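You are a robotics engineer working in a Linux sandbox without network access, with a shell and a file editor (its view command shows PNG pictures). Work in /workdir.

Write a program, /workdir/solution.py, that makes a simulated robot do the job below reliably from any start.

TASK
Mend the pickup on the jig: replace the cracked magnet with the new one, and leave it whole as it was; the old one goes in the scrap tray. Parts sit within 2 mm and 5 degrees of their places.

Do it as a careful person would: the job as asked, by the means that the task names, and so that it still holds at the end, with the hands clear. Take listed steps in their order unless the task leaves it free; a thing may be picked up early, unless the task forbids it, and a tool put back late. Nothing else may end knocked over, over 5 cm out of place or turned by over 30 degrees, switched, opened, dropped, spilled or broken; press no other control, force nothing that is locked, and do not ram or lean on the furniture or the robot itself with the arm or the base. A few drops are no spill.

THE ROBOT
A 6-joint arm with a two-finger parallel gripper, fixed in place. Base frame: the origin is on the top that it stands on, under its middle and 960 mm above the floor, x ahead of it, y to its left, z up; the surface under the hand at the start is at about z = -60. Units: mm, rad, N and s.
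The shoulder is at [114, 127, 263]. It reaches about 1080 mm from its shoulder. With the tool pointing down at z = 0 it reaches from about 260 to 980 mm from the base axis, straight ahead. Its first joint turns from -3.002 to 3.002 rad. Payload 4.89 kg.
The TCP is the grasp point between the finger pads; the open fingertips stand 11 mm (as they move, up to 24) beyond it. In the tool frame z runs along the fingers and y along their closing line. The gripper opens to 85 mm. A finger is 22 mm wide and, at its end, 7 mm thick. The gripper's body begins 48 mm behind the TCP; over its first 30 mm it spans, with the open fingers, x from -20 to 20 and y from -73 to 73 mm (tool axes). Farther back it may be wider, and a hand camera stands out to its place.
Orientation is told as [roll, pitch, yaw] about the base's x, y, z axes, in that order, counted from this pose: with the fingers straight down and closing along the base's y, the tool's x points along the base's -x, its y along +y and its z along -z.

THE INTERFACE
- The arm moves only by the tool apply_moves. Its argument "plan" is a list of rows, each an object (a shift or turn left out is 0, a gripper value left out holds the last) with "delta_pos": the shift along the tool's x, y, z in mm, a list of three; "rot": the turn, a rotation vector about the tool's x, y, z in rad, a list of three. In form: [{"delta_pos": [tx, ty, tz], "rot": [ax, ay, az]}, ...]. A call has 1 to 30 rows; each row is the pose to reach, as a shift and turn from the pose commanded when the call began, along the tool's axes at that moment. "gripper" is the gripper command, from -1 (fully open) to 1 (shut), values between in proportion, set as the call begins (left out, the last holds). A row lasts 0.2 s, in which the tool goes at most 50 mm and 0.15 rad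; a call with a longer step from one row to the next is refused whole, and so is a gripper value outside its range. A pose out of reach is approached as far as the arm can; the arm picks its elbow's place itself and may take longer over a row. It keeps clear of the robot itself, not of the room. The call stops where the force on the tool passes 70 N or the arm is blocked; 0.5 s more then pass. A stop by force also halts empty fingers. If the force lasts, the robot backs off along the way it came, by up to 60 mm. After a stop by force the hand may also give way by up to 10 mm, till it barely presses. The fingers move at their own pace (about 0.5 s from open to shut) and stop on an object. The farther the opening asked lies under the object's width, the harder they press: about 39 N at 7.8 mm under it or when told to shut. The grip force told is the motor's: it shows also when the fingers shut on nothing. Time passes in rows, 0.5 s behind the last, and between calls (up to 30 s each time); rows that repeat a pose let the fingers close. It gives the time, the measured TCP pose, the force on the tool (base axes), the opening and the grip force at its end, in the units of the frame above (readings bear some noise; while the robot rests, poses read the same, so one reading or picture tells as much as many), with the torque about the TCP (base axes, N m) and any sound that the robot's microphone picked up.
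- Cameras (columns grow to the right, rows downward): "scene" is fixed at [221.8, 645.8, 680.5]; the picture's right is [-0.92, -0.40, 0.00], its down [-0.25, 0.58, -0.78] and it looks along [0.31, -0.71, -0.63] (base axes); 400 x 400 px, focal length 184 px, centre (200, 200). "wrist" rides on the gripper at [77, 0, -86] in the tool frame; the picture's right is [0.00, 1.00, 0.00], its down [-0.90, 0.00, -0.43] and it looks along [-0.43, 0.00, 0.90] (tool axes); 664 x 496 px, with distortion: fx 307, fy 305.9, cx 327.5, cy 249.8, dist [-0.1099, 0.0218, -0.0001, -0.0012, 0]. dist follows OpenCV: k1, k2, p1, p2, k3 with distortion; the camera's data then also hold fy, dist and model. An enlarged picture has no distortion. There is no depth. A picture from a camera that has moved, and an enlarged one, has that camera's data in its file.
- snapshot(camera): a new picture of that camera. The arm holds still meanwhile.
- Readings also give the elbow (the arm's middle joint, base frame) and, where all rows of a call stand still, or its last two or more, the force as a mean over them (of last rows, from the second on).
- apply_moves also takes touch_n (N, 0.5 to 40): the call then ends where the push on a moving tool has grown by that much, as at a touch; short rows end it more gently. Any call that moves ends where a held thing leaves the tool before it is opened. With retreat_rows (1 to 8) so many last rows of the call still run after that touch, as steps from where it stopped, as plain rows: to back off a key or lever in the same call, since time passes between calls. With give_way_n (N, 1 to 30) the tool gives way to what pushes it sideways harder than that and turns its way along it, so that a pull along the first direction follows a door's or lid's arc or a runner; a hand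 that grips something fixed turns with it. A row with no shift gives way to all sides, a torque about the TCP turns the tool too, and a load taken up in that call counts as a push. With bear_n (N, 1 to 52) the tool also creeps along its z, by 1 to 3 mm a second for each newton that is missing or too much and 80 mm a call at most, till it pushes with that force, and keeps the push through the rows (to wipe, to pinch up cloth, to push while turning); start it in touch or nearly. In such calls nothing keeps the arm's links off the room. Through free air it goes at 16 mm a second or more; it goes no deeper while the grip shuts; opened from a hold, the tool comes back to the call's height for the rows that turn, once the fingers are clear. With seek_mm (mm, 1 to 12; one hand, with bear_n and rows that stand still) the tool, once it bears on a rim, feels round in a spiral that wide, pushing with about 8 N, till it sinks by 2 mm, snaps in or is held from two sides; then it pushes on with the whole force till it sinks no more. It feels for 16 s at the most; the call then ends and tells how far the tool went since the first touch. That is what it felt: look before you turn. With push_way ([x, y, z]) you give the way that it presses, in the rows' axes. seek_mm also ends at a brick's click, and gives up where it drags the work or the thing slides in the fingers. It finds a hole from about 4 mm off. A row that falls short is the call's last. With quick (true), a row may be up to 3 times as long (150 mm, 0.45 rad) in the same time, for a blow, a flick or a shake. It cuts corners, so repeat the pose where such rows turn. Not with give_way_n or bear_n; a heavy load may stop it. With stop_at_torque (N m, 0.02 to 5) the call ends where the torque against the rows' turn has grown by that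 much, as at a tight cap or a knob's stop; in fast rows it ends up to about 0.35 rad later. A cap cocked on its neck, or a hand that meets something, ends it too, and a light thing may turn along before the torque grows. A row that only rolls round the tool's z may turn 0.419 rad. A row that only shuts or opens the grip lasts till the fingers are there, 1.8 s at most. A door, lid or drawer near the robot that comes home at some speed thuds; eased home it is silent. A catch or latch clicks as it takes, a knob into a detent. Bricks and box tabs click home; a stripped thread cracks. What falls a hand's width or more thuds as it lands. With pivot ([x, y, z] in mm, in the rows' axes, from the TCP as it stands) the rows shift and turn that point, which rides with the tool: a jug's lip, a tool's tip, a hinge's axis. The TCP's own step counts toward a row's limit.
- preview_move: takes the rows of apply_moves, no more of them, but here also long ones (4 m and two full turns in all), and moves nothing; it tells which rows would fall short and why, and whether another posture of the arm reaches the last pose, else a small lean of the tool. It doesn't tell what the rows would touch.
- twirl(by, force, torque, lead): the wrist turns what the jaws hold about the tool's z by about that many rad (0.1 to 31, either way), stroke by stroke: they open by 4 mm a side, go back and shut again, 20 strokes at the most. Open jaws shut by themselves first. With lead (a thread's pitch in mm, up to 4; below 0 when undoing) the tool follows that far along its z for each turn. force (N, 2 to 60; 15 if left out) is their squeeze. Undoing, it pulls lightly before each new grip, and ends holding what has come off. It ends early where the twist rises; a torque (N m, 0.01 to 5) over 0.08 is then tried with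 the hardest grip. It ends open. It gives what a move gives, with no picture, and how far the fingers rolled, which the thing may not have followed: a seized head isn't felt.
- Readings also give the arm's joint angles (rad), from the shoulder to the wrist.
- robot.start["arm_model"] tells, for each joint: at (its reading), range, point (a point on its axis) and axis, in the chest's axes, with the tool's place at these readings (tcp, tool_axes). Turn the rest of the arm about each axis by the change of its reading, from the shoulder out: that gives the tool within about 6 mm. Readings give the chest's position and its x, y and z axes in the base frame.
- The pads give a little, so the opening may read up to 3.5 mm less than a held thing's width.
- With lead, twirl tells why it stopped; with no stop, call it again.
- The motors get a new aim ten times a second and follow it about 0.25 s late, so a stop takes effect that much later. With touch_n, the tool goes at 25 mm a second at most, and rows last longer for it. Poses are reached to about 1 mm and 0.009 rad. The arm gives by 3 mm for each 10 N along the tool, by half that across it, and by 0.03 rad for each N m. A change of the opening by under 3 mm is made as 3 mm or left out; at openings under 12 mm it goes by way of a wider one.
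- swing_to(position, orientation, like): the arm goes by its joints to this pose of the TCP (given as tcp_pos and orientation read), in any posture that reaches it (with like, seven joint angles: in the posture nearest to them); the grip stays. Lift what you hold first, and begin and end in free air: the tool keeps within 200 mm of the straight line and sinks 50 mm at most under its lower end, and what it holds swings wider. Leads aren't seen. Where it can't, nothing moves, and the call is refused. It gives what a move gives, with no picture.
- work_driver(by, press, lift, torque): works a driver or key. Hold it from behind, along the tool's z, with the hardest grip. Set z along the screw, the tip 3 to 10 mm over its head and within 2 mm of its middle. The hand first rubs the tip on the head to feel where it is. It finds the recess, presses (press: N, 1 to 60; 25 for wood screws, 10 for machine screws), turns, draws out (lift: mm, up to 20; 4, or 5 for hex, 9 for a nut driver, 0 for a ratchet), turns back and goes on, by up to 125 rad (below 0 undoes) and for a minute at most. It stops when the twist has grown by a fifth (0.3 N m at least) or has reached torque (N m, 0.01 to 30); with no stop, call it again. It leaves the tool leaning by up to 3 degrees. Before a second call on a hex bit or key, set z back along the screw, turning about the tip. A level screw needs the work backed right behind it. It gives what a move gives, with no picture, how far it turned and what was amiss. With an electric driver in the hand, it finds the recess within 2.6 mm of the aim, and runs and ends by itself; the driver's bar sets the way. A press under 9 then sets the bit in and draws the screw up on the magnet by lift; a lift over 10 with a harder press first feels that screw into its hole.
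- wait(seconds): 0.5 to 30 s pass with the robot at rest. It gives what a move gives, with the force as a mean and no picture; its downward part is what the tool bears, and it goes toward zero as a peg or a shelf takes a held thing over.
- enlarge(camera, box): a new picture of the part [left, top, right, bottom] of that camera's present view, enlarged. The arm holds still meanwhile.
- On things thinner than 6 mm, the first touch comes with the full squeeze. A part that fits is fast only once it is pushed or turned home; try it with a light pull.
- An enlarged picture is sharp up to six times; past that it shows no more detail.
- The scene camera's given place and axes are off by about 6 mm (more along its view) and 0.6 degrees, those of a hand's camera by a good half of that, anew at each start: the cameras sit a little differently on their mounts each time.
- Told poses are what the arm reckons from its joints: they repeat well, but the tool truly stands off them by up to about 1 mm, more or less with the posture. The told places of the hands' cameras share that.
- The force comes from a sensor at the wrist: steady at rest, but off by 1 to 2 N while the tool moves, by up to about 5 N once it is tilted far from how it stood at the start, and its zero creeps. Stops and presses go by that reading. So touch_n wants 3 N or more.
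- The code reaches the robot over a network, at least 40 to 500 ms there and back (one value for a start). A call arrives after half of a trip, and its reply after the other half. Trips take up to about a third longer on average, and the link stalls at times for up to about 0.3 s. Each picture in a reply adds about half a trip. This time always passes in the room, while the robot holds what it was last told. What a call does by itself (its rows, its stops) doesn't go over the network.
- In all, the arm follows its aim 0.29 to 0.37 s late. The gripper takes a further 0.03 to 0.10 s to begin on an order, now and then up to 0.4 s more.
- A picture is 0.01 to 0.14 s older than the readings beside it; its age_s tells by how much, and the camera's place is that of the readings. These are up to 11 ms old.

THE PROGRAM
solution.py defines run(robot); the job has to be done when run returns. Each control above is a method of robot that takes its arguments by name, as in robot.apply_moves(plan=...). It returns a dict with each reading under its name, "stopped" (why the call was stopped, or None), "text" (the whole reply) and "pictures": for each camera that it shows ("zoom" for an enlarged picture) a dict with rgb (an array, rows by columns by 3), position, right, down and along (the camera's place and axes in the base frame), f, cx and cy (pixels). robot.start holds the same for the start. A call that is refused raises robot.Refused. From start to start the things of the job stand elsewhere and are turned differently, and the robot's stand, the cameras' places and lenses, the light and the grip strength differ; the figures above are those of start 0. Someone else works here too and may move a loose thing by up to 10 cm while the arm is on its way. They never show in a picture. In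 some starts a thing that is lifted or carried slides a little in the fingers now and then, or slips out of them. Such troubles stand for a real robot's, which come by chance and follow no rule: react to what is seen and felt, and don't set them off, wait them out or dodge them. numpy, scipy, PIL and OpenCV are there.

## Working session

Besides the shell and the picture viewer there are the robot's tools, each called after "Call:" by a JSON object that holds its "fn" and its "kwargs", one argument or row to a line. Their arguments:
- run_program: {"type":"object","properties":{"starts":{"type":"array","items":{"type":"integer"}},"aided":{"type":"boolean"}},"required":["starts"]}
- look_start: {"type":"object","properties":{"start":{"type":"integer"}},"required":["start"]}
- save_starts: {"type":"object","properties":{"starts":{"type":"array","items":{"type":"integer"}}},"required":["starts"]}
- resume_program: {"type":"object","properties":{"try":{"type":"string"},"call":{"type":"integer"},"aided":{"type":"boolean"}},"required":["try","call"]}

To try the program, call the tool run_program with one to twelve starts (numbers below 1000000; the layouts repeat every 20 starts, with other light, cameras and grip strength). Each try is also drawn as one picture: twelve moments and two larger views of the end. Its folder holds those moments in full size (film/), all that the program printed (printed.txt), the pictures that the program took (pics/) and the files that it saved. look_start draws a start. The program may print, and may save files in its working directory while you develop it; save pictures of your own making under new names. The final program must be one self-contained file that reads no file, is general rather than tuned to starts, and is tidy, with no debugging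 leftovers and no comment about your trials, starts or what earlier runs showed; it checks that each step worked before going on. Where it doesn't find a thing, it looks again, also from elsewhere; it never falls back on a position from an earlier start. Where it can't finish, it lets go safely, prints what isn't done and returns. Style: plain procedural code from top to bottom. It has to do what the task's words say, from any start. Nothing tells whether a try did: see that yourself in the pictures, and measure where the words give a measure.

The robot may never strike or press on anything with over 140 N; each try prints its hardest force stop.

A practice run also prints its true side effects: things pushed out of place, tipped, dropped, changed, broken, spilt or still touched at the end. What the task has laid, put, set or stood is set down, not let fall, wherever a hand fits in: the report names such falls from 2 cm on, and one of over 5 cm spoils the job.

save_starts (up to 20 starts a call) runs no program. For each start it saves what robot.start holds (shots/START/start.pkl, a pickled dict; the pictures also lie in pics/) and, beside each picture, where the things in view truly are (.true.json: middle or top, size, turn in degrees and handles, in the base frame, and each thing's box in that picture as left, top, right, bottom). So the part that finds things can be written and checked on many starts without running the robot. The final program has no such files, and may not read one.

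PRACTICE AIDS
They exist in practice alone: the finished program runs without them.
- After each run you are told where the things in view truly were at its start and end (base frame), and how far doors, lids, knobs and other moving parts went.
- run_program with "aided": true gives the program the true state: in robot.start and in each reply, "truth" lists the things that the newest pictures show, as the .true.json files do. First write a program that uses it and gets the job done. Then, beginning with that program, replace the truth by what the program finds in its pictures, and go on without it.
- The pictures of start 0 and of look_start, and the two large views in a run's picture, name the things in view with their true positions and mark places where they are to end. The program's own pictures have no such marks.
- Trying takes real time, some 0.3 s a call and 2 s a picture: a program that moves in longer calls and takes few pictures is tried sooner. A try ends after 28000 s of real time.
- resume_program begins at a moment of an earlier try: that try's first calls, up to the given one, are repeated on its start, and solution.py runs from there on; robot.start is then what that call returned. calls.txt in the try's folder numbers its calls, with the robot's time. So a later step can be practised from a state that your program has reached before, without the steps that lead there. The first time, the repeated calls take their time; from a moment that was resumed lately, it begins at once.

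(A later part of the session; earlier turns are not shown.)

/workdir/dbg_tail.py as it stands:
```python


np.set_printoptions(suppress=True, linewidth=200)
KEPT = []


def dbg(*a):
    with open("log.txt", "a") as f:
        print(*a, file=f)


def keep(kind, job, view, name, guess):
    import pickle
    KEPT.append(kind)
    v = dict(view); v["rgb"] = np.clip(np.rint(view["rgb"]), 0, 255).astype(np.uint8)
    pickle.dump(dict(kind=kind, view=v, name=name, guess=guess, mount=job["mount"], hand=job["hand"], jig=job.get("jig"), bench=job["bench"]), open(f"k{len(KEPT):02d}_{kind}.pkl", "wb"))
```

```bash
cd /workdir; ls; wc -l src/*; cat build.sh; cat src/a_head.py src/b_const.py src/c_geom.py src/d_edge.py
```

```text
build.sh
dbg_tail.py
dv.py
geo1.py
geo2.py
geo3.py
lib.py
m.png
m2.png
mont.py
pics
runs
shots
solution.py
src
start0
t1.py
tab.py
   12 src/a_head.py
   12 src/b_const.py
   74 src/c_geom.py
   88 src/d_edge.py
   54 src/e_models.py
   85 src/f_plan.py
  140 src/g_move.py
  191 src/h_find.py
  206 src/i_handle.py
  140 src/j_steps.py
 1002 total
#!/bin/bash
# usage: build.sh [final]
cd /workdir; python3 - "$1" <<'P'
import sys,re,glob,ast
s='\n\n'.join(open(f).read() for f in sorted(glob.glob('src/*.py')))
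if sys.argv[1]=='final': s=''.join(l for l in s.splitlines(True) if '# DBG' not in l)
s=re.sub(r'\n{4,}','\n\n\n',s).rstrip()+'\n'
s=s.replace('"""\nimport cv2','"""\nimport cv2').replace('import Rotation\n\n\n','import Rotation\n\n')
if sys.argv[1]!='final': s+=open('dbg_tail.py').read()
ast.parse(s); open('solution.py','w').write(s)
P
"""Replace the cracked magnet of the humbucker pickup on the jig.

The cover and the two coils are lifted off and parked on the bench, the cracked magnet goes in the scrap
tray, the new one goes between the spacers, and the coils and the cover are put back. All places come
from edge models fitted to pictures of the hand camera; touch tells whether a part has gone home.
Poses are 4 x 4 matrices in the base frame, in mm. A part's frame lies in the middle of its underside,
with x along its length.
"""
import cv2
import numpy as np
from scipy.spatial.transform import Rotation

BENCH_GUESS = -60.0                          # height of the bench, until it has been felt
TOOL_AXES = np.diag([-1.0, 1.0, -1.0, 1.0])  # from the hand's frame (z up with the fingers down) to the tool's
FINGER_LINE = 0.14                           # the open fingers begin this far down the hand camera's view
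WIDE_OPEN = 85.0
CLEAR_HEIGHT = 85.0                          # of the empty hand over the bench, on its way
CARRY_HEIGHT = 43.0                          # of a carried part's underside over the bench
SIDEWAYS = -np.pi / 2                        # the hand's yaw in which the picture's long side lies along x


class Mishap(Exception):
    """A step went wrong; it may be tried again."""

# ---------------------------------------------------------------- poses

def pose(x=0.0, y=0.0, z=0.0, rx=0.0, ry=0.0, rz=0.0):
    matrix = np.eye(4)
    matrix[:3, :3] = Rotation.from_rotvec([rx, ry, rz]).as_matrix()
    matrix[:3, 3] = x, y, z
    return matrix


def six(matrix):
    """The shift and rotation vector of a pose."""
    return np.r_[matrix[:3, 3], Rotation.from_matrix(matrix[:3, :3]).as_rotvec()]


def inv(matrix):
    return np.linalg.inv(matrix)


def carry(matrix, points):
    return np.asarray(points, float) @ matrix[:3, :3].T + matrix[:3, 3]


def yaw_of(matrix):
    return np.arctan2(matrix[1, 0], matrix[0, 0])


def tilt_of(matrix):
    return np.arccos(np.clip(abs(matrix[2, 2]), 0.0, 1.0))


def wrap(angle, period=np.pi):
    return (angle + period / 2) % period - period / 2


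def levelled(matrix, z=None):
    return pose(matrix[0, 3], matrix[1, 3], matrix[2, 3] if z is None else z, rz=yaw_of(matrix))


def raised(matrix, height):
    return pose(z=height) @ matrix


# ---------------------------------------------------------------- pictures

def as_view(picture):
    """A picture with its told camera pose and its lens."""
    camera = np.eye(4)
    axes = np.array([picture["right"], picture["down"], picture["along"]], float).T
    camera[:3, :3] = Rotation.from_matrix(axes).as_matrix()
    camera[:3, 3] = picture["position"]
    return {"rgb": cv2.GaussianBlur(np.asarray(picture["rgb"], np.float32), (0, 0), 0.8), "told": camera,
            "f": np.array([picture["f"], picture.get("fy", picture["f"])]),
            "centre": np.array([picture["cx"], picture["cy"]]),
            "dist": np.array(picture.get("dist", np.zeros(5)), float)}


def project(view, camera, points):
    """Pixels and depths of base-frame points."""
    local = (points - camera[:3, 3]) @ camera[:3, :3]
    depth = np.maximum(local[..., 2], 1.0)
    x, y = local[..., 0] / depth, local[..., 1] / depth
    k1, k2, p1, p2, k3 = view["dist"]
    r2 = np.minimum(x * x + y * y, 4.0)
    radial = 1 + r2 * (k1 + r2 * (k2 + r2 * k3))
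    bent = np.stack([x * radial + 2 * p1 * x * y + p2 * (r2 + 2 * x * x),
                     y * radial + p1 * (r2 + 2 * y * y) + 2 * p2 * x * y], -1)
    return bent * view["f"] + view["centre"], depth


def sample(view, pixels):
    """Colours at a 2-D array of pixels; NaN outside the picture."""
    return cv2.remap(view["rgb"], pixels.astype(np.float32), None, cv2.INTER_LINEAR,
                     borderMode=cv2.BORDER_CONSTANT, borderValue=(np.nan,) * 3)

# ---------------------------------------------------------------- edge models and their fitting

WARM, LIGHT, DARK, ANY = range(4)   # how the inside of an edge differs from its outside
FAR, BOTH, NEAR = -1, 0, 1          # on which side of the thing, seen from the camera, an edge shows


def outline(length, width, z, cue, side=BOTH, corner=0.0, bevel=0.0, at=(0.0, 0.0), step=2.0):
    """Edge samples round a level rectangle, as rows of point, outward normal, bevel radius, cue, side."""
    a, b = length / 2 - corner, width / 2 - corner
    rows = []
    for nx, ny, out, half in ((1, 0, a, b), (0, 1, b, a), (-1, 0, a, b), (0, -1, b, a)):
        half -= 0.0 if corner else 1.0
        if half > 0.5:
            for s in np.linspace(-half, half, max(3, int(2 * half / step) + 1)):
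                rows.append((nx * (out + corner) - ny * s, ny * (out + corner) + nx * s, nx, ny))
    count = 4 * int(round(corner * np.pi / 2 / step))
    for angle in (np.arange(count) + 0.5) * 2 * np.pi / max(count, 1):
        nx, ny = np.cos(angle), np.sin(angle)
        rows.append((np.sign(nx) * a + corner * nx, np.sign(ny) * b + corner * ny, nx, ny))
    return np.array([(at[0] + x - bevel * nx, at[1] + y - bevel * ny, z - bevel, nx, ny, bevel, cue, side)
                     for x, y, nx, ny in rows])


def find_edges(view, camera, thing, edges, reach):
    """Look across each edge sample, `reach` mm either way, for the step in colour that it stands for."""
    points = carry(thing, edges[:, :3])
    normals = edges[:, 3:5] @ thing[:3, :2].T
    facing = np.sign(np.sum(normals * (camera[:3, 3] - points), 1))
    pixels, depth = project(view, camera, points)
    along = project(view, camera, points + 0.5 * np.cross(thing[:3, 2], normals))[0] - pixels
    across = along[:, ::-1] * [1, -1] / np.maximum(np.linalg.norm(along, axis=1, keepdims=True), 1e-9)
    across *= np.sign(np.sum(across * (project(view, camera, points + 0.5 * normals)[0] - pixels), 1))[:, None]
    scale = view["f"][0] / depth
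    pixels = pixels + across * (edges[:, 5] * scale)[:, None]
    half = int(np.clip(reach * np.median(scale) / 0.75, 3, 80))
    offsets = np.arange(-half - 2, half + 3) * 0.75
    lines = pixels[:, None] + offsets[:, None] * across[:, None]
    profile = np.mean([sample(view, lines + s * along[:, None]) for s in (-1.0, 0.0, 1.0)], 0)
    drop = profile[:, :-4] - profile[:, 4:]
    cues = np.stack([drop[..., 0] - drop[..., 2], drop.mean(2), -drop.mean(2), np.sqrt((drop ** 2).mean(2))])
    step = cues[edges[:, 6].astype(int), np.arange(len(edges))]
    shown = np.isfinite(step).all(1) & (edges[:, 7] * facing >= 0)
    step = np.nan_to_num(step)
    peak = (step[:, 1:-1] >= step[:, :-2]) & (step[:, 1:-1] >= step[:, 2:])
    nearness = np.exp(-0.7 * (offsets[3:-3] / offsets[-3]) ** 2)
    best = np.argmax(peak * np.sqrt(np.maximum(step[:, 1:-1], 0)) * nearness, 1) + 1
    before, top, after = (step[np.arange(len(edges)), best + k] for k in (-1, 0, 1))
    shift = offsets[best + 2] + 0.375 * np.clip((after - before) / np.maximum(2 * top - before - after, 1e-6), -1, 1)
    weight = peak[np.arange(len(edges)), best - 1] * np.clip((top - 4.0) / 12.0, 0.0, 1.0)
    return {"edges": edges[shown], "pixel": (pixels + shift[:, None] * across)[shown], "across": across[shown],
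            "scale": scale[shown], "weight": weight[shown]}


def edge_gaps(view, camera, thing, found):
    """How far, in mm, the model's edges lie outside those found."""
    pixels = project(view, camera, carry(thing, found["edges"][:, :3]))[0]
    return np.sum((pixels - found["pixel"]) * found["across"], 1) / found["scale"] + found["edges"][:, 5]


def fit_edges(edges, views, stage, slack, reaches):
    """Fit parameters that begin at zero and may stray by about `slack`.

    stage(parameters, index) gives the camera's pose and the thing's pose for one view. Returns the
    parameters and, for each view, the share of the edge samples that were found where the model has them.
    """
    slack = np.asarray(slack, float)
    values = np.zeros(len(slack))
    for reach in reaches:
        found = [find_edges(view, *stage(values, i), edges, reach) for i, view in enumerate(views)]

        def gaps(trial):
            return np.concatenate([edge_gaps(view, *stage(trial, i), found[i]) for i, view in enumerate(views)])

        weight = np.concatenate([f["weight"] for f in found])
        gap = gaps(values)
        slope = np.stack([(gaps(values + 1e-3 * row) - gap) * 1e3 for row in np.diag(slack)], 1)
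        change = np.zeros(len(slack))
        for spread in reach * np.array([0.5, 0.35, 0.25, 0.18, 0.15, 0.15]):
            trust = weight / (1 + ((gap + slope @ change) / spread) ** 2) ** 2 / (0.15 + spread) ** 2
            change = -np.linalg.solve(slope.T @ (slope * trust[:, None]) + np.eye(len(slack)),
                                      slope.T @ (trust * gap) + values / slack)
        values = values + change * slack
    shares = []
    for i, view in enumerate(views):
        close = np.abs(edge_gaps(view, *stage(values, i), found[i])) < 0.2 + 0.5 / found[i]["scale"]
        shares.append(np.sum(close & (found[i]["weight"] > 0.2)) / max(len(close), 0.25 * len(edges)))
    return values, np.array(shares)
```

```bash
cd /workdir; cat src/e_models.py src/f_plan.py src/g_move.py
```

```text
# ---------------------------------------------------------------- the things of the job

PLATE_TOP, SPACER_TOP, COIL_TOP, COVER_TOP = 21.0, 25.8, 36.8, 39.0    # over the bench
COIL_ROW = 9.4                                                         # from the jig's middle line
TRAY_SIZE = (110.0, 90.0, 28.0)

BOARD_EDGES = np.vstack([outline(109.7, 56.0, 10.5, WARM, FAR, bevel=2.5, step=3.0),
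                         outline(109.7, 56.0, 5.0, WARM, NEAR, bevel=2.5, step=3.0)])
SCREW_EDGES = np.vstack([outline(5.7, 5.7, 12.5, WARM, FAR, corner=2.85, at=(x, 0.0), step=1.2)
                         for x in (-41.8, 41.8)])
SPACER_EDGES = np.vstack([outline(12.8, 9.0, 25.7, WARM, FAR, at=(x, y), step=1.2)
                          for x in (-21.4, 21.4) for y in (-11.35, 11.35)])
JIG_EDGES = np.vstack([BOARD_EDGES, SCREW_EDGES])
POLE_EDGES = np.vstack([outline(4.84, 4.84, 11.4, ANY, corner=2.42, at=(x, 0.0), step=1.0)
                        for x in np.linspace(-25.0, 25.0, 6)])
BAR_EDGES = np.vstack([outline(56.8, 12.0, 4.9, ANY, FAR, step=1.2), outline(56.8, 12.0, 4.9, LIGHT, NEAR, step=1.2)])


def mirrored(kind, x, y, length, width, weight):
    """A patch (kind of surface, middle, size, weight) with its mirror images."""
    return [(kind, a, b, length, width, weight) for a in sorted({x, -x}) for b in sorted({y, -y})]


def slab(kind, length, width, around):
    """The patches of a plain rectangle and of its surroundings."""
    return (mirrored(kind, length / 3 - 1, 0, length / 3 - 2, width - 4, 2) + [(kind, 0, 0, length / 3, width - 4, 2)]
            + mirrored(around, 0, width / 2 + 5, length, 5, 1) + mirrored(around, length / 2 + 5, 0, 5, width, 1))


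JIG_PATTERN = (mirrored("steel", 0, 0, 56, 26, 3) + mirrored("not mat", 46, 18, 12, 12, 1)
               + mirrored("steel", 65, 0, 14, 14, 1.5) + mirrored("mat", 0, 38, 100, 10, 1.5)
               + mirrored("mat", 68, 22, 14, 12, 0.7) + mirrored("mat", 86, 0, 10, 20, 0.7))
BLACK_PATTERN = ([patch for x in (5, 15, 25) for patch in mirrored("steel", x, 0, 2, 2, 1)]
                 + [patch for x in (0, 10, 20, 35) for patch in mirrored("not steel", x, 0, 2, 2, 0.7)]
                 + mirrored("mat", 0, 6, 50, 3, 2))

# For each part: its size; whether it is held by its ends; how high the fingertips stay over its underside;
# where it can catch on the way into its seat (height, steps along and across in which to feel for the way on);
# how high over its seat it may stop; the pattern that finds it and the edges that measure it.
COIL = {"size": (64.8, 17.7, 11.0), "by_ends": True, "tips": 2.0, "catches": ((4.7, 0.7, 0.7),), "home": 1.3}
MAGNET = {"size": (57.0, 12.0, 5.0), "by_ends": False, "tips": 0.8, "catches": ((4.8, 0.0, 0.4), (2.0, 0.5, 0.0)),
          "home": 1.0}
PARTS = {
    "cover": {"size": (70.0, 40.0, 18.0), "by_ends": False, "tips": 4.0, "catches": ((15.6, 0.7, 0.45),), "home": 3.0,
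              "pattern": slab("steel", 70, 40, "not steel"),
              "edges": outline(69.2, 39.2, 18.3, LIGHT, corner=4.5, step=1.5)},
    "cream coil": {**COIL, "pattern": slab("cream", 62, 18, "not cream"),
                   "edges": np.vstack([POLE_EDGES, outline(64.6, 17.7, 10.9, LIGHT, corner=8.85)])},
    "black coil": {**COIL, "pattern": BLACK_PATTERN, "edges": POLE_EDGES},
    "cracked magnet": {**MAGNET, "pattern": slab("rust", 57, 12, "not rust"),
                       "edges": outline(56.8, 12.0, 4.9, ANY, step=1.2)},
    "new magnet": {**MAGNET, "pattern": slab("steel", 57, 12, "not steel"), "edges": BAR_EDGES},
}

# ---------------------------------------------------------------- plan views of the bench

def plan_view(view, camera, frame, half, cell):
    """The picture laid flat on the x-y plane of `frame`; NaN where that plane is not seen."""
    x, y = np.meshgrid(np.arange(-half[0], half[0] + 1e-6, cell), np.arange(-half[1], half[1] + 1e-6, cell))
    pixels = project(view, camera, carry(frame, np.stack([x, y, np.zeros_like(x)], -1)))[0]
    rgb = sample(view, pixels)
    rgb[(pixels[..., 1] - view["centre"][1]) / view["f"][1] > FINGER_LINE] = np.nan
    return {"rgb": rgb, "seen": np.isfinite(rgb[..., 0]), "frame": frame, "x": x, "y": y, "cell": cell}


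def bench_colour(rgb):
    """The colour of the dark mat, which fills most of any picture of the bench."""
    colours = rgb[np.isfinite(rgb[..., 0])][::7]
    if len(colours) < 20:
        return np.full(3, 60.0)
    level = colours.mean(1)
    return np.median(colours[level <= np.percentile(level, 65)], 0) + 1.0


def tones(rgb, bench):
    """Brightness as a multiple of the mat's, and warmth (red over blue) with the mat taken as grey."""
    relative = (rgb + 1.0) / bench
    return relative.mean(-1), (relative[..., 0] - relative[..., 2]) / (relative[..., 0] + relative[..., 2])


def surfaces(plan):
    """For each kind of surface, how well every cell of a plan view looks like it, from 0 to 1."""
    def above(value, limit, blur):
        return np.clip(0.5 + (value - limit) / blur, 0.0, 1.0)

    bench = bench_colour(plan["rgb"])
    light, warmth = tones(plan["rgb"], bench)
    redness = tones(plan["rgb"][..., [0, 2, 1]], bench[[0, 2, 1]])[1]
    bright, grey = above(light, 1.8, 0.5), above(0.09, np.abs(warmth), 0.06)
    kinds = {"mat": (1 - bright) * above(0.13, np.abs(warmth), 0.06), "steel": bright * grey,
             "red": above(redness, 0.17, 0.06), "rust": above(redness, 0.06, 0.06) * above(4.0, light, 1.0),
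             "cream": bright * above(0.07, redness, 0.04)}
    kinds.update({"not " + kind: 1 - image for kind, image in kinds.items()})
    return {kind: np.nan_to_num(image, nan=0.2).astype(np.float32) for kind, image in kinds.items()}


def inside(plan, at, length, width):
    """The cells of a plan view that a rectangle at pose `at` covers."""
    local = carry(inv(levelled(at)) @ levelled(plan["frame"]), np.stack([plan["x"], plan["y"], 0 * plan["x"]], -1))
    return (np.abs(local[..., 0]) <= length / 2) & (np.abs(local[..., 1]) <= width / 2)


def cell_pose(plan, row, column, yaw=0.0):
    return plan["frame"] @ pose(plan["x"][row, column], plan["y"][row, column], rz=yaw)


def match_pattern(plan, pattern, count):
    """The places in a plan view that agree best with a pattern of patches, as (score, pose), best first."""
    kinds, cell = surfaces(plan), plan["cell"]
    rows, columns = plan["x"].shape
    side = int(np.hypot(rows, columns)) + 2
    best, best_yaw = np.zeros((rows, columns), np.float32), np.zeros((rows, columns))
    total = sum(patch[-1] for patch in pattern)
    for degrees in range(-90, 90, 4):
        turn = cv2.getRotationMatrix2D((columns / 2, rows / 2), degrees, 1.0)
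        turn[:, 2] += (side - columns) / 2, (side - rows) / 2
        turned = {kind: cv2.warpAffine(kinds[kind], turn, (side, side), borderValue=0.2)
                  for kind in {patch[0] for patch in pattern}}
        score = np.zeros((side, side), np.float32)
        for kind, x, y, length, width, weight in pattern:
            mean = cv2.blur(turned[kind], (int(length / cell) | 1, int(width / cell) | 1))
            score += np.roll(np.log(0.1 + 0.9 * mean), (-round(y / cell), -round(x / cell)), (0, 1)) * (weight / total)
        score = cv2.warpAffine(np.exp(score), turn, (columns, rows), flags=cv2.WARP_INVERSE_MAP | cv2.INTER_LINEAR)
        best_yaw[score > best] = np.radians(degrees)
        best = np.maximum(best, score)
    matches = []
    for _ in range(count):
        row, column = np.unravel_index(np.argmax(best), best.shape)
        matches.append((best[row, column], cell_pose(plan, row, column, best_yaw[row, column])))
        best[np.hypot(plan["x"] - plan["x"][row, column], plan["y"] - plan["y"][row, column]) < 20.0] = 0.0
    return matches


def patch_tones(view, camera, at, z, xs, ys):
    """Brightness and warmth at a grid of points in a thing's own frame."""
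    x, y = np.meshgrid(xs, ys)
    pixels = project(view, camera, carry(at, np.stack([x, y, np.full(x.shape, z)], -1)))[0]
    return tones(sample(view, pixels), bench_colour(view["rgb"]))

# ---------------------------------------------------------------- moving the hand

def euler_pose(values):
    matrix = pose(*values[:3])
    matrix[:3, :3] = Rotation.from_euler("xyz", values[3:]).as_matrix()
    return matrix


def euler_values(matrix):
    return np.r_[matrix[:3, 3], Rotation.from_matrix(matrix[:3, :3]).as_euler("xyz")]


def note(job, reading):
    """Keep a reading, and notice when the part in the hand has gone."""
    job["hand"] = euler_pose(np.r_[reading["tcp_pos"], reading["orientation"]])
    job["width"] = reading["grip_width"]
    job["force"] = np.array(reading["force"], float)
    job["heard"] = " ".join(line for line in reading["text"].splitlines() if line.startswith("heard"))
    held = job["held"]
    if held and job["width"] < held["width"] - 4.0:
        job["held"] = None
        job["places"][held["name"]] = levelled(job["hand"] @ held["pose"], job["bench"])
        raise Mishap(f"the {held['name']} left the fingers")


def move(job, target, step=40.0, touch=None):
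    """Go straight to a pose in rows of `step` mm. With `touch` (N), stop at a touch and tell whether one came."""
    start = euler_values(job["hand"])
    change = euler_values(target) - start
    if np.linalg.norm(change[3:]) < 0.004:
        change[3:] = 0.0
    count = max(1, int(np.ceil(max(np.linalg.norm(change[:3]) / step, np.linalg.norm(change[3:]) / 0.12))))
    for first in range(0, count, 22):
        origin = TOOL_AXES @ inv(euler_pose(start + change * first / count))
        rows = [six(origin @ euler_pose(start + change * k / count) @ TOOL_AXES)
                for k in range(first + 1, min(first + 22, count) + 1)]
        plan = [{"delta_pos": row[:3].tolist(), "rot": row[3:].tolist()} for row in rows]
        reading = job["robot"].apply_moves(plan=plan, **({"touch_n": touch} if touch else {}))
        dbg("  move", np.round(euler_values(target), 2), "->", reading["tcp_pos"], reading["orientation"], reading["force"], reading["grip_width"], reading["stopped"] and reading["stopped"][:90], reading["time"])  # DBG
        note(job, reading)
        if reading["stopped"]:
            if touch:
                return True
            raise Mishap(f"the arm stopped short: {reading['stopped']}")
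    return False


def shift(job, height, step=40.0, touch=None):
    """Go straight up or down."""
    return move(job, raised(job["hand"], height), step, touch)


def settle(job, target, within=0.3):
    """Correct what a move has left over, by short moves."""
    for _ in range(3):
        left = six(inv(job["hand"]) @ target)
        if np.linalg.norm(left[:2]) < within and abs(left[2]) < 1.0 and np.linalg.norm(left[3:]) < 0.007:
            break
        move(job, target)


def travel(job, target):
    """Take the empty hand to a pose, up and over whatever stands on the bench."""
    height = max(job["bench"] + CLEAR_HEIGHT, min(target[2, 3], job["hand"][2, 3]))
    if job["hand"][2, 3] < height - 8.0:
        shift(job, height - job["hand"][2, 3])
    if target[2, 3] < height - 8.0:
        move(job, raised(target, height - target[2, 3]))
    move(job, target)


def set_opening(job, width):
    if abs(job["width"] - width) > 1.5:
        still = [{"delta_pos": [0.0, 0.0, 0.0], "rot": [0.0, 0.0, 0.0]}]
        note(job, job["robot"].apply_moves(plan=still, gripper=float(1 - 2 * width / WIDE_OPEN)))


def finger_reach(width):
    """How far the fingertips stand beyond the TCP at an opening."""
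    return np.interp(width, [0, 12, 18, 30, 42, 55, 70, 85], [24.0, 24.4, 24.2, 23.3, 22.2, 19.9, 16.2, 11.0])


def feel_down(job, expected, beyond):
    """Go down until something is touched, slowly near the expected height of the hand; tell how far over it."""
    if job["hand"][2, 3] < expected + 6.0 or not shift(job, expected + 5.0 - job["hand"][2, 3], 4.0, touch=4.0):
        if not shift(job, expected - beyond - job["hand"][2, 3], 1.0, touch=4.0):
            return None
    return job["hand"][2, 3] - expected


# ---------------------------------------------------------------- looking

def camera_of(job, view):
    return view["told"] @ job["mount"]


def viewpoint(job, point, yaw, distance, lean=0.325, aim=0.12):
    """The pose from which the camera sees a point `aim` rad above its axis, clear of the fingers.

    With the usual lean of the hand, the camera is then straight over the point.
    """
    hand = euler_pose([0.0, 0.0, 0.0, 0.0, lean, yaw])
    hand[:3, 3] = point - carry(hand @ job["camera"], distance * np.array([0.0, -np.sin(aim), np.cos(aim)]))
    return hand


def close_up(job, point, span):
    """An enlarged picture, about `span` mm wide, round a point."""
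    pixel, depth = project(job["lens"], job["hand"] @ job["camera"], np.asarray(point, float))
    size = np.array(job["lens"]["rgb"].shape[1::-1])
    half = np.clip(span / 2 * job["lens"]["f"][0] / depth, size[0] / 12, size[0] / 2 - 4) * size / size[0]
    middle = np.clip(pixel, half, size - half)
    reading = job["robot"].enlarge(camera="wrist", box=[int(v) for v in np.r_[middle - half, middle + half]])
    note(job, reading)
    return as_view(reading["pictures"]["zoom"])


def overview(job, x, y, height=370.0):
    """A wide picture from over a point of the bench."""
    x, y = np.array([x, y]) * np.clip(np.hypot(x, y), 380.0, 830.0) / np.hypot(x, y)
    set_opening(job, WIDE_OPEN)
    travel(job, viewpoint(job, np.array([x, y, job["bench"]]), SIDEWAYS, height, lean=0.15, aim=0.29))
    return as_view(job["robot"].snapshot(camera="wrist")["pictures"]["wrist"])


def overviews_round(job, place):
    """Wide pictures from over a place and then from round it, each with the point that it looks at."""
    for dx, dy in ((0, 0), (0, -130), (0, 110), (-170, -40), (170, -40)):
        x, y = place[0, 3] + dx, place[1, 3] + dy
        yield overview(job, x, y), x, y


def fit_pose(job, edges, views, guess, slack, reaches):
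    """The pose near `guess` at which a model fits some pictures, and the share of its edges found in the worst."""
    def stage(values, index):
        return camera_of(job, views[index]), guess @ pose(*values)

    values, shares = fit_edges(edges, views, stage, slack, reaches)
    return guess @ pose(*values), shares.min()
```

```bash
cd /workdir; cat src/h_find.py src/i_handle.py
```

```text
# ---------------------------------------------------------------- finding things

ON_THE_LEVEL = (5.0, 5.0, 1e-3, 1e-5, 1e-5, 0.1)    # slack of a pose whose height is known
ANY_WAY = (5.0, 5.0, 6.0, 0.15, 0.15, 0.1)
FROM_AFAR, FROM_NEAR = (5.0, 3.0, 2.0, 1.2, 0.8, 0.6), (2.0, 1.2, 0.8, 0.6)


def find_jig(job):
    """Sweep the arm's reach for the jig, and measure it from straight above."""
    shift(job, max(0.0, job["bench"] + 380.0 - job["hand"][2, 3]))
    for x, y in ((620, 130), (620, -100), (620, 360), (450, 130), (800, 130), (550, -300), (450, 550)):
        view = overview(job, x, y, 490.0)
        plan = plan_view(view, camera_of(job, view), pose(x, y, job["bench"] + 15.0), (450, 260), 2.5)
        for score, rough in match_pattern(plan, JIG_PATTERN, 2):
            if score < 0.72 or np.hypot(*rough[:2, 3]) > 950.0:
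                continue
            travel(job, viewpoint(job, rough[:3, 3], SIDEWAYS, 230.0))
            view = close_up(job, rough[:3, 3], 220.0)
            rough = match_pattern(plan_view(view, camera_of(job, view), levelled(rough), (110, 70), 1.0),
                                  JIG_PATTERN, 1)[0][1]
            jig, share = fit_pose(job, BOARD_EDGES, [view], levelled(rough, job["bench"]),
                                  (8.0, 8.0, 20.0, 1e-5, 1e-5, 0.1), (7.0,) + FROM_AFAR)
            dbg("jig", score, np.round(six(jig), 3), share)  # DBG
            if share > 0.6:
                job["jig"] = pose(*jig[:3, 3], rz=wrap(yaw_of(jig)))
                return
    raise Mishap("the jig is not in sight")


def calibrate(job):
    """Feel the height of the pickup, then find how the camera sits on its mount from views round the jig."""
    jig = job["jig"]
    top = jig @ pose(z=COVER_TOP + finger_reach(0.0))
    travel(job, raised(top, 40.0))
    set_opening(job, 0.0)
    over = feel_down(job, top[2, 3] + 3.0, 18.0)
    if over is None or over > 10.0:
        raise Mishap("the cover is not at the height at which it was seen")
    jig = raised(jig, over + 3.0)
    job["bench"] = jig[2, 3]
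    shift(job, 50.0)
    set_opening(job, WIDE_OPEN)
    middle, views = carry(jig, [0.0, 0.0, 12.0]), []
    for turn, lean in ((1.0, 0.0), (0.0, 0.325), (0.0, -0.1), (-1.0, 0.325), (-1.0, -0.15)):
        travel(job, viewpoint(job, middle, yaw_of(jig) + turn * np.pi / 2, 200.0, lean))
        views.append(close_up(job, middle, 170.0))

    def stage(values, index):
        return views[index]["told"] @ pose(*values[:6]), jig @ pose(values[6], values[7], rz=values[8])

    values, shares = fit_edges(JIG_EDGES, views, stage, (4, 4, 4, 0.008, 0.008, 0.008, 5, 5, 0.03),
                               (9.0, 7.0) + FROM_AFAR)
    dbg("calib", np.round(values, 4), np.round(six(stage(values, 0)[1]), 3), np.round(shares, 2))  # DBG
    if np.median(shares) < 0.55:
        raise Mishap("the views of the jig do not agree")
    job["mount"], job["jig"] = pose(*values[:6]), stage(values, 0)[1]


def find_tray(job):
    """The pose of the red scrap tray."""
    for view, x, y in overviews_round(job, job["places"].get("tray", job["jig"])):
        plan = plan_view(view, camera_of(job, view), pose(x, y, job["bench"] + 22.0), (380, 200), 2.0)
        red = cv2.morphologyEx((surfaces(plan)["red"] > 0.5).astype(np.uint8), cv2.MORPH_CLOSE, np.ones((3, 3)))
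        red = cv2.morphologyEx(red, cv2.MORPH_OPEN, np.ones((7, 7)))
        for contour in cv2.findContours(red, cv2.RETR_EXTERNAL, cv2.CHAIN_APPROX_SIMPLE)[0]:
            (column, row), sides, degrees = cv2.minAreaRect(contour)
            size = np.array(sorted(sides, reverse=True)) * plan["cell"]
            if np.abs(size - TRAY_SIZE[:2] - 2).max() < 13.0 and cv2.contourArea(contour) > 0.8 * np.prod(sides):
                yaw = wrap(np.radians(degrees + (90 if sides[0] < sides[1] else 0)))
                job["places"]["tray"] = levelled(cell_pose(plan, round(row), round(column), yaw), job["bench"])
                dbg("tray", np.round(six(job["places"]["tray"]), 2), size)  # DBG
                return job["places"]["tray"]
    raise Mishap("the scrap tray is not in sight")


def middle_of(name, at):
    return carry(at, [0.0, 0.0, PARTS[name]["size"][2]])


def grip_on(name, by_ends=None, along=0.0):
    """The hand's pose in a part's frame when it holds the part, and the width that it then holds."""
    part = PARTS[name]
    by_ends = part["by_ends"] if by_ends is None else by_ends
    width = part["size"][0 if by_ends else 1]
    return pose(along, 0.0, part["tips"] + finger_reach(width), rz=SIDEWAYS if by_ends else 0.0), width


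def turned_for_wrist(at, by_ends):
    """Of a part's two poses that look alike, the one that the wrist reaches more easily."""
    return at if abs(wrap(yaw_of(at) - (0.6 if by_ends else 0.0), 2 * np.pi)) <= np.pi / 2 else at @ pose(rz=np.pi)


def view_before_grip(job, name, at, height=55.0):
    """A picture from over the pose in which the hand would take a part."""
    set_opening(job, WIDE_OPEN)
    travel(job, raised(levelled(at) @ grip_on(name)[0], height))
    return close_up(job, middle_of(name, at), 125.0)


def measure_loose(job, name, rough):
    """Measure a part that lies near a rough pose, from above and from the side; None if it is not there."""
    part = PARTS[name]
    set_opening(job, WIDE_OPEN)
    travel(job, viewpoint(job, middle_of(name, rough), SIDEWAYS, 195.0))
    above = close_up(job, middle_of(name, rough), 150.0)
    plan = plan_view(above, camera_of(job, above), pose(*middle_of(name, rough)), (70, 70), 0.7)
    score, top = match_pattern(plan, part["pattern"], 1)[0]
    guess = turned_for_wrist(raised(top, -part["size"][2]), part["by_ends"])
    first, share = fit_pose(job, part["edges"], [above], guess, ANY_WAY, FROM_AFAR)
    dbg("loose", name, round(score, 2), np.round(six(first), 3), round(share, 2))  # DBG
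    if score < 0.7 or share < 0.5:
        return None
    side = view_before_grip(job, name, first)
    fits = [fit_pose(job, part["edges"], [above, side], levelled(first, first[2, 3] + rise), ANY_WAY, FROM_AFAR[1:])
            for rise in (0.0, -5.0, 5.0)]
    at, share = max(fits, key=lambda fit: fit[1])
    dbg("     ", np.round(six(at), 3), round(tilt_of(at), 3), round(share, 2))  # DBG
    if share < 0.5:
        return None
    if lies_flat(job, at):
        at = levelled(fit_pose(job, part["edges"], [side], levelled(at), ON_THE_LEVEL, FROM_NEAR)[0], job["bench"])
    job["places"][name], job["last view"] = at, above
    return at


def lies_flat(job, at):
    return abs(at[2, 3] - job["bench"]) < 1.8 and tilt_of(at) < 0.06


def find_loose(job, name):
    """Find a loose part: where it was last, else in wide pictures from round there."""
    last = job["places"].get(name)
    at = None if last is None else measure_loose(job, name, last)
    if at is not None:
        return at
    part, centre, tried = PARTS[name], job["jig"] if last is None else last, []
    for view, x, y in overviews_round(job, centre):
        plan = plan_view(view, camera_of(job, view), pose(x, y, job["bench"] + part["size"][2]), (300, 170), 1.25)
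        for score, top in match_pattern(plan, part["pattern"], 3):
            dbg("seek", name, round(score, 2), np.round(six(top), 2))  # DBG
            near = np.hypot(*(top - centre)[:2, 3]) < (330.0 if last is None else 220.0)
            if score > 0.85 and near and all(np.hypot(*(top - other)[:2, 3]) > 15.0 for other in tried):
                tried.append(top)
                at = measure_loose(job, name, raised(top, -part["size"][2]))
                if at is not None:
                    return at
    raise Mishap(f"the {name} is not in sight")


def hand_room(name):
    """Length and width of the bench that a part and the open fingers round it take up."""
    length, width = PARTS[name]["size"][:2]
    return (length + 32.0, 26.0) if PARTS[name]["by_ends"] else (length, width + 32.0)


def map_bench(job):
    """Map the bare mat round the jig, keeping away from the bench's edge and from tall things."""
    jig = job["jig"]
    view = overview(job, jig[0, 3], jig[1, 3] - 15.0, 400.0)
    plan = plan_view(view, camera_of(job, view), jig, (300, 200), 2.5)
    taken = cv2.morphologyEx((surfaces(plan)["mat"] < 0.5).astype(np.uint8), cv2.MORPH_CLOSE, np.ones((3, 3)))
    regions = cv2.connectedComponents(1 - taken, connectivity=4)[1]
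    near_jig = regions[inside(plan, jig, 200.0, 110.0) & (taken == 0)]
    if not len(near_jig):
        raise Mishap("no bare bench is in sight")
    mat = regions == np.bincount(near_jig).argmax()
    _, blobs, stats, _ = cv2.connectedComponentsWithStats((~mat & ~inside(plan, jig, 160.0, 70.0)).astype(np.uint8))
    bulky = (stats[blobs, cv2.CC_STAT_AREA] * plan["cell"] ** 2 > 6000.0) & (blobs > 0)
    job["map"] = {"plan": plan, "mat": mat & ~inside(plan, jig, 156.0, 62.0),
                  "from bulky": cv2.distanceTransform((~bulky).astype(np.uint8), cv2.DIST_L2, 3) * plan["cell"]}


def free_spot(job, name):
    """The pose nearest to the jig at which a part can be set down and taken again."""
    plan = job["map"]["plan"]
    free = job["map"]["mat"].copy()
    for other in PARTS:
        if other != name and other in job["places"]:
            free &= ~inside(plan, job["places"][other], *hand_room(other))
    for spot in job["bad spots"]:
        free &= ~inside(plan, spot, 60.0, 40.0)
    for margin, berth in ((10.0, 30.0), (7.0, 20.0), (4.0, 8.0)):
        cells = [int((side + 2 * margin) / plan["cell"]) | 1 for side in hand_room(name)]
        room = (free & (job["map"]["from bulky"] > berth)).astype(np.uint8)
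        fits = cv2.erode(room, np.ones(cells[::-1]), borderValue=0) > 0
        reach = np.linalg.norm(carry(plan["frame"], np.stack([plan["x"], plan["y"], 0 * plan["x"]], -1)), axis=-1)
        cost = np.where(fits & (reach > 330.0) & (reach < 900.0), np.hypot(plan["x"], plan["y"]), np.inf)
        if cost.min() < 260.0:
            return cell_pose(plan, *np.unravel_index(np.argmin(cost), cost.shape))
    raise Mishap(f"there is no room on the bench for the {name}")

# ---------------------------------------------------------------- taking and setting down

def close_on(job, name, at, width):
    """Shut the fingers on a part at a known pose, and check that they hold it as they should."""
    set_opening(job, 0.0)
    if abs(job["width"] - width) > 2.5:
        set_opening(job, min(WIDE_OPEN, max(job["width"], width) + 10.0))
        raise Mishap(f"the fingers did not get hold of the {name}")
    job["held"] = {"name": name, "width": job["width"], "pose": inv(job["hand"]) @ at}


def take(job, name, at, on_floor=False):
    """Grip a level part in its middle. With `on_floor`, the fingertips first feel for what it lies on."""
    grip, width = grip_on(name)
    hand = at @ grip
    opening = width + 11.0
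    set_opening(job, opening)
    ready = raised(hand, PARTS[name]["size"][2] + 4.0)
    move(job, ready)
    settle(job, ready)
    if on_floor:
        over = feel_down(job, at[2, 3] + finger_reach(opening), 3.0)
        dbg("floor", over)  # DBG
        if over is None or abs(over) > 2.0:
            raise Mishap(f"the fingers do not get down beside the {name}")
        at, hand = raised(at, over), raised(hand, over)
        move(job, hand)
    elif move(job, hand, 2.0, touch=5.0):
        raise Mishap(f"the fingers do not get down beside the {name}")
    settle(job, hand)
    close_on(job, name, at, width)


def lift(job):
    """Draw the held part straight up to the height at which it is carried."""
    shift(job, 9.0, 1.5)
    held = job["held"]
    shift(job, max(0.0, job["bench"] + CARRY_HEIGHT - (job["hand"] @ held["pose"])[2, 3]), 8.0)
    job["places"].pop(held["name"], None)


def carry_over(job, place):
    """Carry the held part, level, to over a place; returns the hand's pose with the part at that place."""
    hand = place @ inv(job["held"]["pose"])
    move(job, raised(hand, job["bench"] + CARRY_HEIGHT - place[2, 3]), 20.0)
    return hand


def release(job):
    """Open the fingers a little, and draw them up clear of the part."""
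    held, job["held"] = job["held"], None
    job["places"][held["name"]] = levelled(job["hand"] @ held["pose"])
    set_opening(job, held["width"] + 9.0)
    shift(job, PARTS[held["name"]]["size"][2] + 8.0, 6.0)


def set_down(job, place):
    """Set the held part down at a place, by touch."""
    hand = carry_over(job, place)
    over = feel_down(job, hand[2, 3], 5.0)
    dbg("set down", job["held"]["name"], np.round(six(place), 2), over)  # DBG
    if over is None or over > 6.0:
        job["bad spots"].append(place)
        raise Mishap(f"the {job['held']['name']} does not come to rest where it should")
    release(job)


def park(job):
    """Set the held part down on a free spot of the bench."""
    name = job["held"]["name"]
    spot = free_spot(job, name)
    if abs(wrap(yaw_of(job["hand"] @ job["held"]["pose"]) - yaw_of(spot), 2 * np.pi)) > 2.3:
        spot = spot @ pose(rz=np.pi)
    set_down(job, spot)
    job["places"][name] = levelled(job["places"][name], job["bench"])


def grips_by_room(job, name, at):
    """The ways to take a loose part, as (clutter under the fingers, by its ends, shift along it), best first."""
    length, width = PARTS[name]["size"][:2]
    view = job["last view"]
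    plan = plan_view(view, camera_of(job, view), levelled(at, at[2, 3] + 2.0), (60, 50), 0.5)
    clutter = surfaces(plan)["not mat"]
    x, y = plan["x"], np.abs(plan["y"])
    ways = [(clutter[(np.abs(x) > length / 2 + 2) & (np.abs(x) < length / 2 + 14) & (y < 12)].mean(), True, 0.0)]
    if not PARTS[name]["by_ends"]:
        ways += [(clutter[(np.abs(x - along) < 12) & (y > width / 2 + 2) & (y < width / 2 + 14)].mean(), False, along)
                 for along in (0.0, -6.0, 6.0, -12.0, 12.0, -18.0, 18.0)]
    return sorted(ways, key=lambda way: way[0] + abs(way[2]) / 300 + 0.04 * (way[1] != PARTS[name]["by_ends"]))


def take_awkward(job, name, at, ways):
    """Grip a part that leans on something or lies close to it, wherever the fingers get down far enough."""
    part = PARTS[name]
    for _, by_ends, along in ways[:4]:
        at = turned_for_wrist(at, part["by_ends"])
        turned = turned_for_wrist(at, by_ends)
        grip, width = grip_on(name, by_ends, along)
        hand = turned @ grip
        ready = hand @ pose(z=part["size"][2] + 10.0)
        set_opening(job, width + 9.0)
        travel(job, raised(ready, 25.0))
        move(job, ready, 5.0, touch=4.0)
        settle(job, ready)
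        move(job, hand, 1.0, touch=3.5)
        short = (inv(hand) @ job["hand"])[2, 3]
        dbg("awkward", by_ends, along, short)  # DBG
        if short < 0.45 * (part["size"][2] - part["tips"]):
            move(job, job["hand"] @ pose(z=0.3))
            close_on(job, name, turned, width)
            return
        move(job, ready, 5.0)
    raise Mishap(f"the fingers find no room beside the {name}")


def lay_out(job, name):
    """Find a loose part and see to it that it lies flat on the bench with room for the fingers; returns its pose."""
    for _ in range(3):
        at = find_loose(job, name)
        ways = grips_by_room(job, name, at)
        dbg("ways", [(round(float(a), 2), b, c) for a, b, c in ways])  # DBG
        if lies_flat(job, at) and any(way[0] < 0.08 and way[1:] == (PARTS[name]["by_ends"], 0.0) for way in ways):
            return at
        take_awkward(job, name, at, ways)
        lift(job)
        park(job)
    raise Mishap(f"the {name} does not lie flat")


def fetch(job, name):
    """Take a loose part from the bench and lift it."""
    at = lay_out(job, name)
    take(job, name, at, on_floor=PARTS[name]["tips"] < 1.0)
    measure_held(job)
    lift(job)


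# ---------------------------------------------------------------- putting parts into the pickup

def measure_held(job):
    """Measure from a picture how the part sits in the fingers."""
    held = job["held"]
    name, part = held["name"], PARTS[held["name"]]
    guess = job["hand"] @ held["pose"]
    view = close_up(job, middle_of(name, guess), 100.0 if name != "new magnet" else 75.0)
    slack = (3.0, 3.0, 3.0, 0.1, 0.02, 0.1) if part["by_ends"] else (5.0, 1.0, 3.0, 0.01, 0.1, 0.02)
    at, share = fit_pose(job, part["edges"], [view], guess, slack, FROM_AFAR[1:])
    tight, tshare = fit_pose(job, part["edges"], [view], guess, np.array(slack) * [1, 1, 0.03, 0.03, 0.03, 1], FROM_AFAR[1:])  # DBG
    dbg("held", name, np.round(six(inv(guess) @ at), 3), round(share, 2), "tight", np.round(six(inv(guess) @ tight), 3), round(tshare, 2))  # DBG
    keep("held", job, view, name, guess)  # DBG
    return inv(job["hand"]) @ tight


def search_offsets(along, across):
    """Offsets round a first guess, the nearest first."""
    grid = {(i if along else 0, j if across else 0) for i in range(-3, 4) for j in range(-3, 4)}
    order = sorted(grid - {(0, 0)}, key=lambda cell: (cell[0] ** 2 + 1.1 * cell[1] ** 2, cell))
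    return [np.array([i * along, j * across]) for i, j in order[:14]]


def lower_into(job, seat):
    """Lower the held part into its seat in short steps; where it catches, feel round for the way on."""
    held = job["held"]
    part = PARTS[held["name"]]
    home = seat @ inv(held["pose"])
    move(job, raised(home, part["catches"][0][0] + 2.0), 3.0, touch=4.0)
    offset, untried = np.zeros(2), {}
    for _ in range(60):
        height = job["hand"][2, 3] - home[2, 3]
        settle(job, raised(seat @ pose(*offset) @ inv(held["pose"]), height), 0.15 if height > 2.0 else 0.4)
        touched = shift(job, -2.4, 0.8, touch=4.5)
        height = job["hand"][2, 3] - home[2, 3]
        dbg("lower", touched, round(height, 2), np.round(six(inv(seat) @ job["hand"] @ held["pose"]), 3))  # DBG
        if height < -3.0 or height > part["catches"][0][0] + 2.5:
            break
        if touched and height < part["home"]:
            return
        if touched:
            catch = min(part["catches"], key=lambda level: abs(level[0] - height))
            if catch not in untried:
                untried[catch] = [offset + step for step in search_offsets(*catch[1:])]
            if not untried[catch]:
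                break
            offset = untried[catch].pop(0)
            shift(job, max(catch[0] - height, 0.0) + 1.0)
    raise Mishap(f"the {held['name']} does not go into its seat")


def install(job, name):
    """Fetch a loose part and lower it into its seat; the fingers still hold it."""
    fetch(job, name)
    job["held"]["pose"] = measure_held(job)
    carry_over(job, job["seats"][name])
    measure_held(job)  # DBG
    lower_into(job, job["seats"][name])


def measure_seated(job, name, guess):
    """The pose of a part that sits in the pickup, seen from over its grip; None if it is not there."""
    view = view_before_grip(job, name, guess, 30.0)
    at, share = fit_pose(job, PARTS[name]["edges"], [view], guess, ON_THE_LEVEL, FROM_NEAR)
    free, fshare = fit_pose(job, PARTS[name]["edges"], [view], at, ANY_WAY, FROM_NEAR)  # DBG
    dbg("seated", name, np.round(six(inv(guess) @ at), 3), round(share, 2), "free", np.round(six(inv(guess) @ free), 3), round(fshare, 2))  # DBG
    keep("seated", job, view, name, guess)  # DBG
    return at if share > 0.5 else None
```

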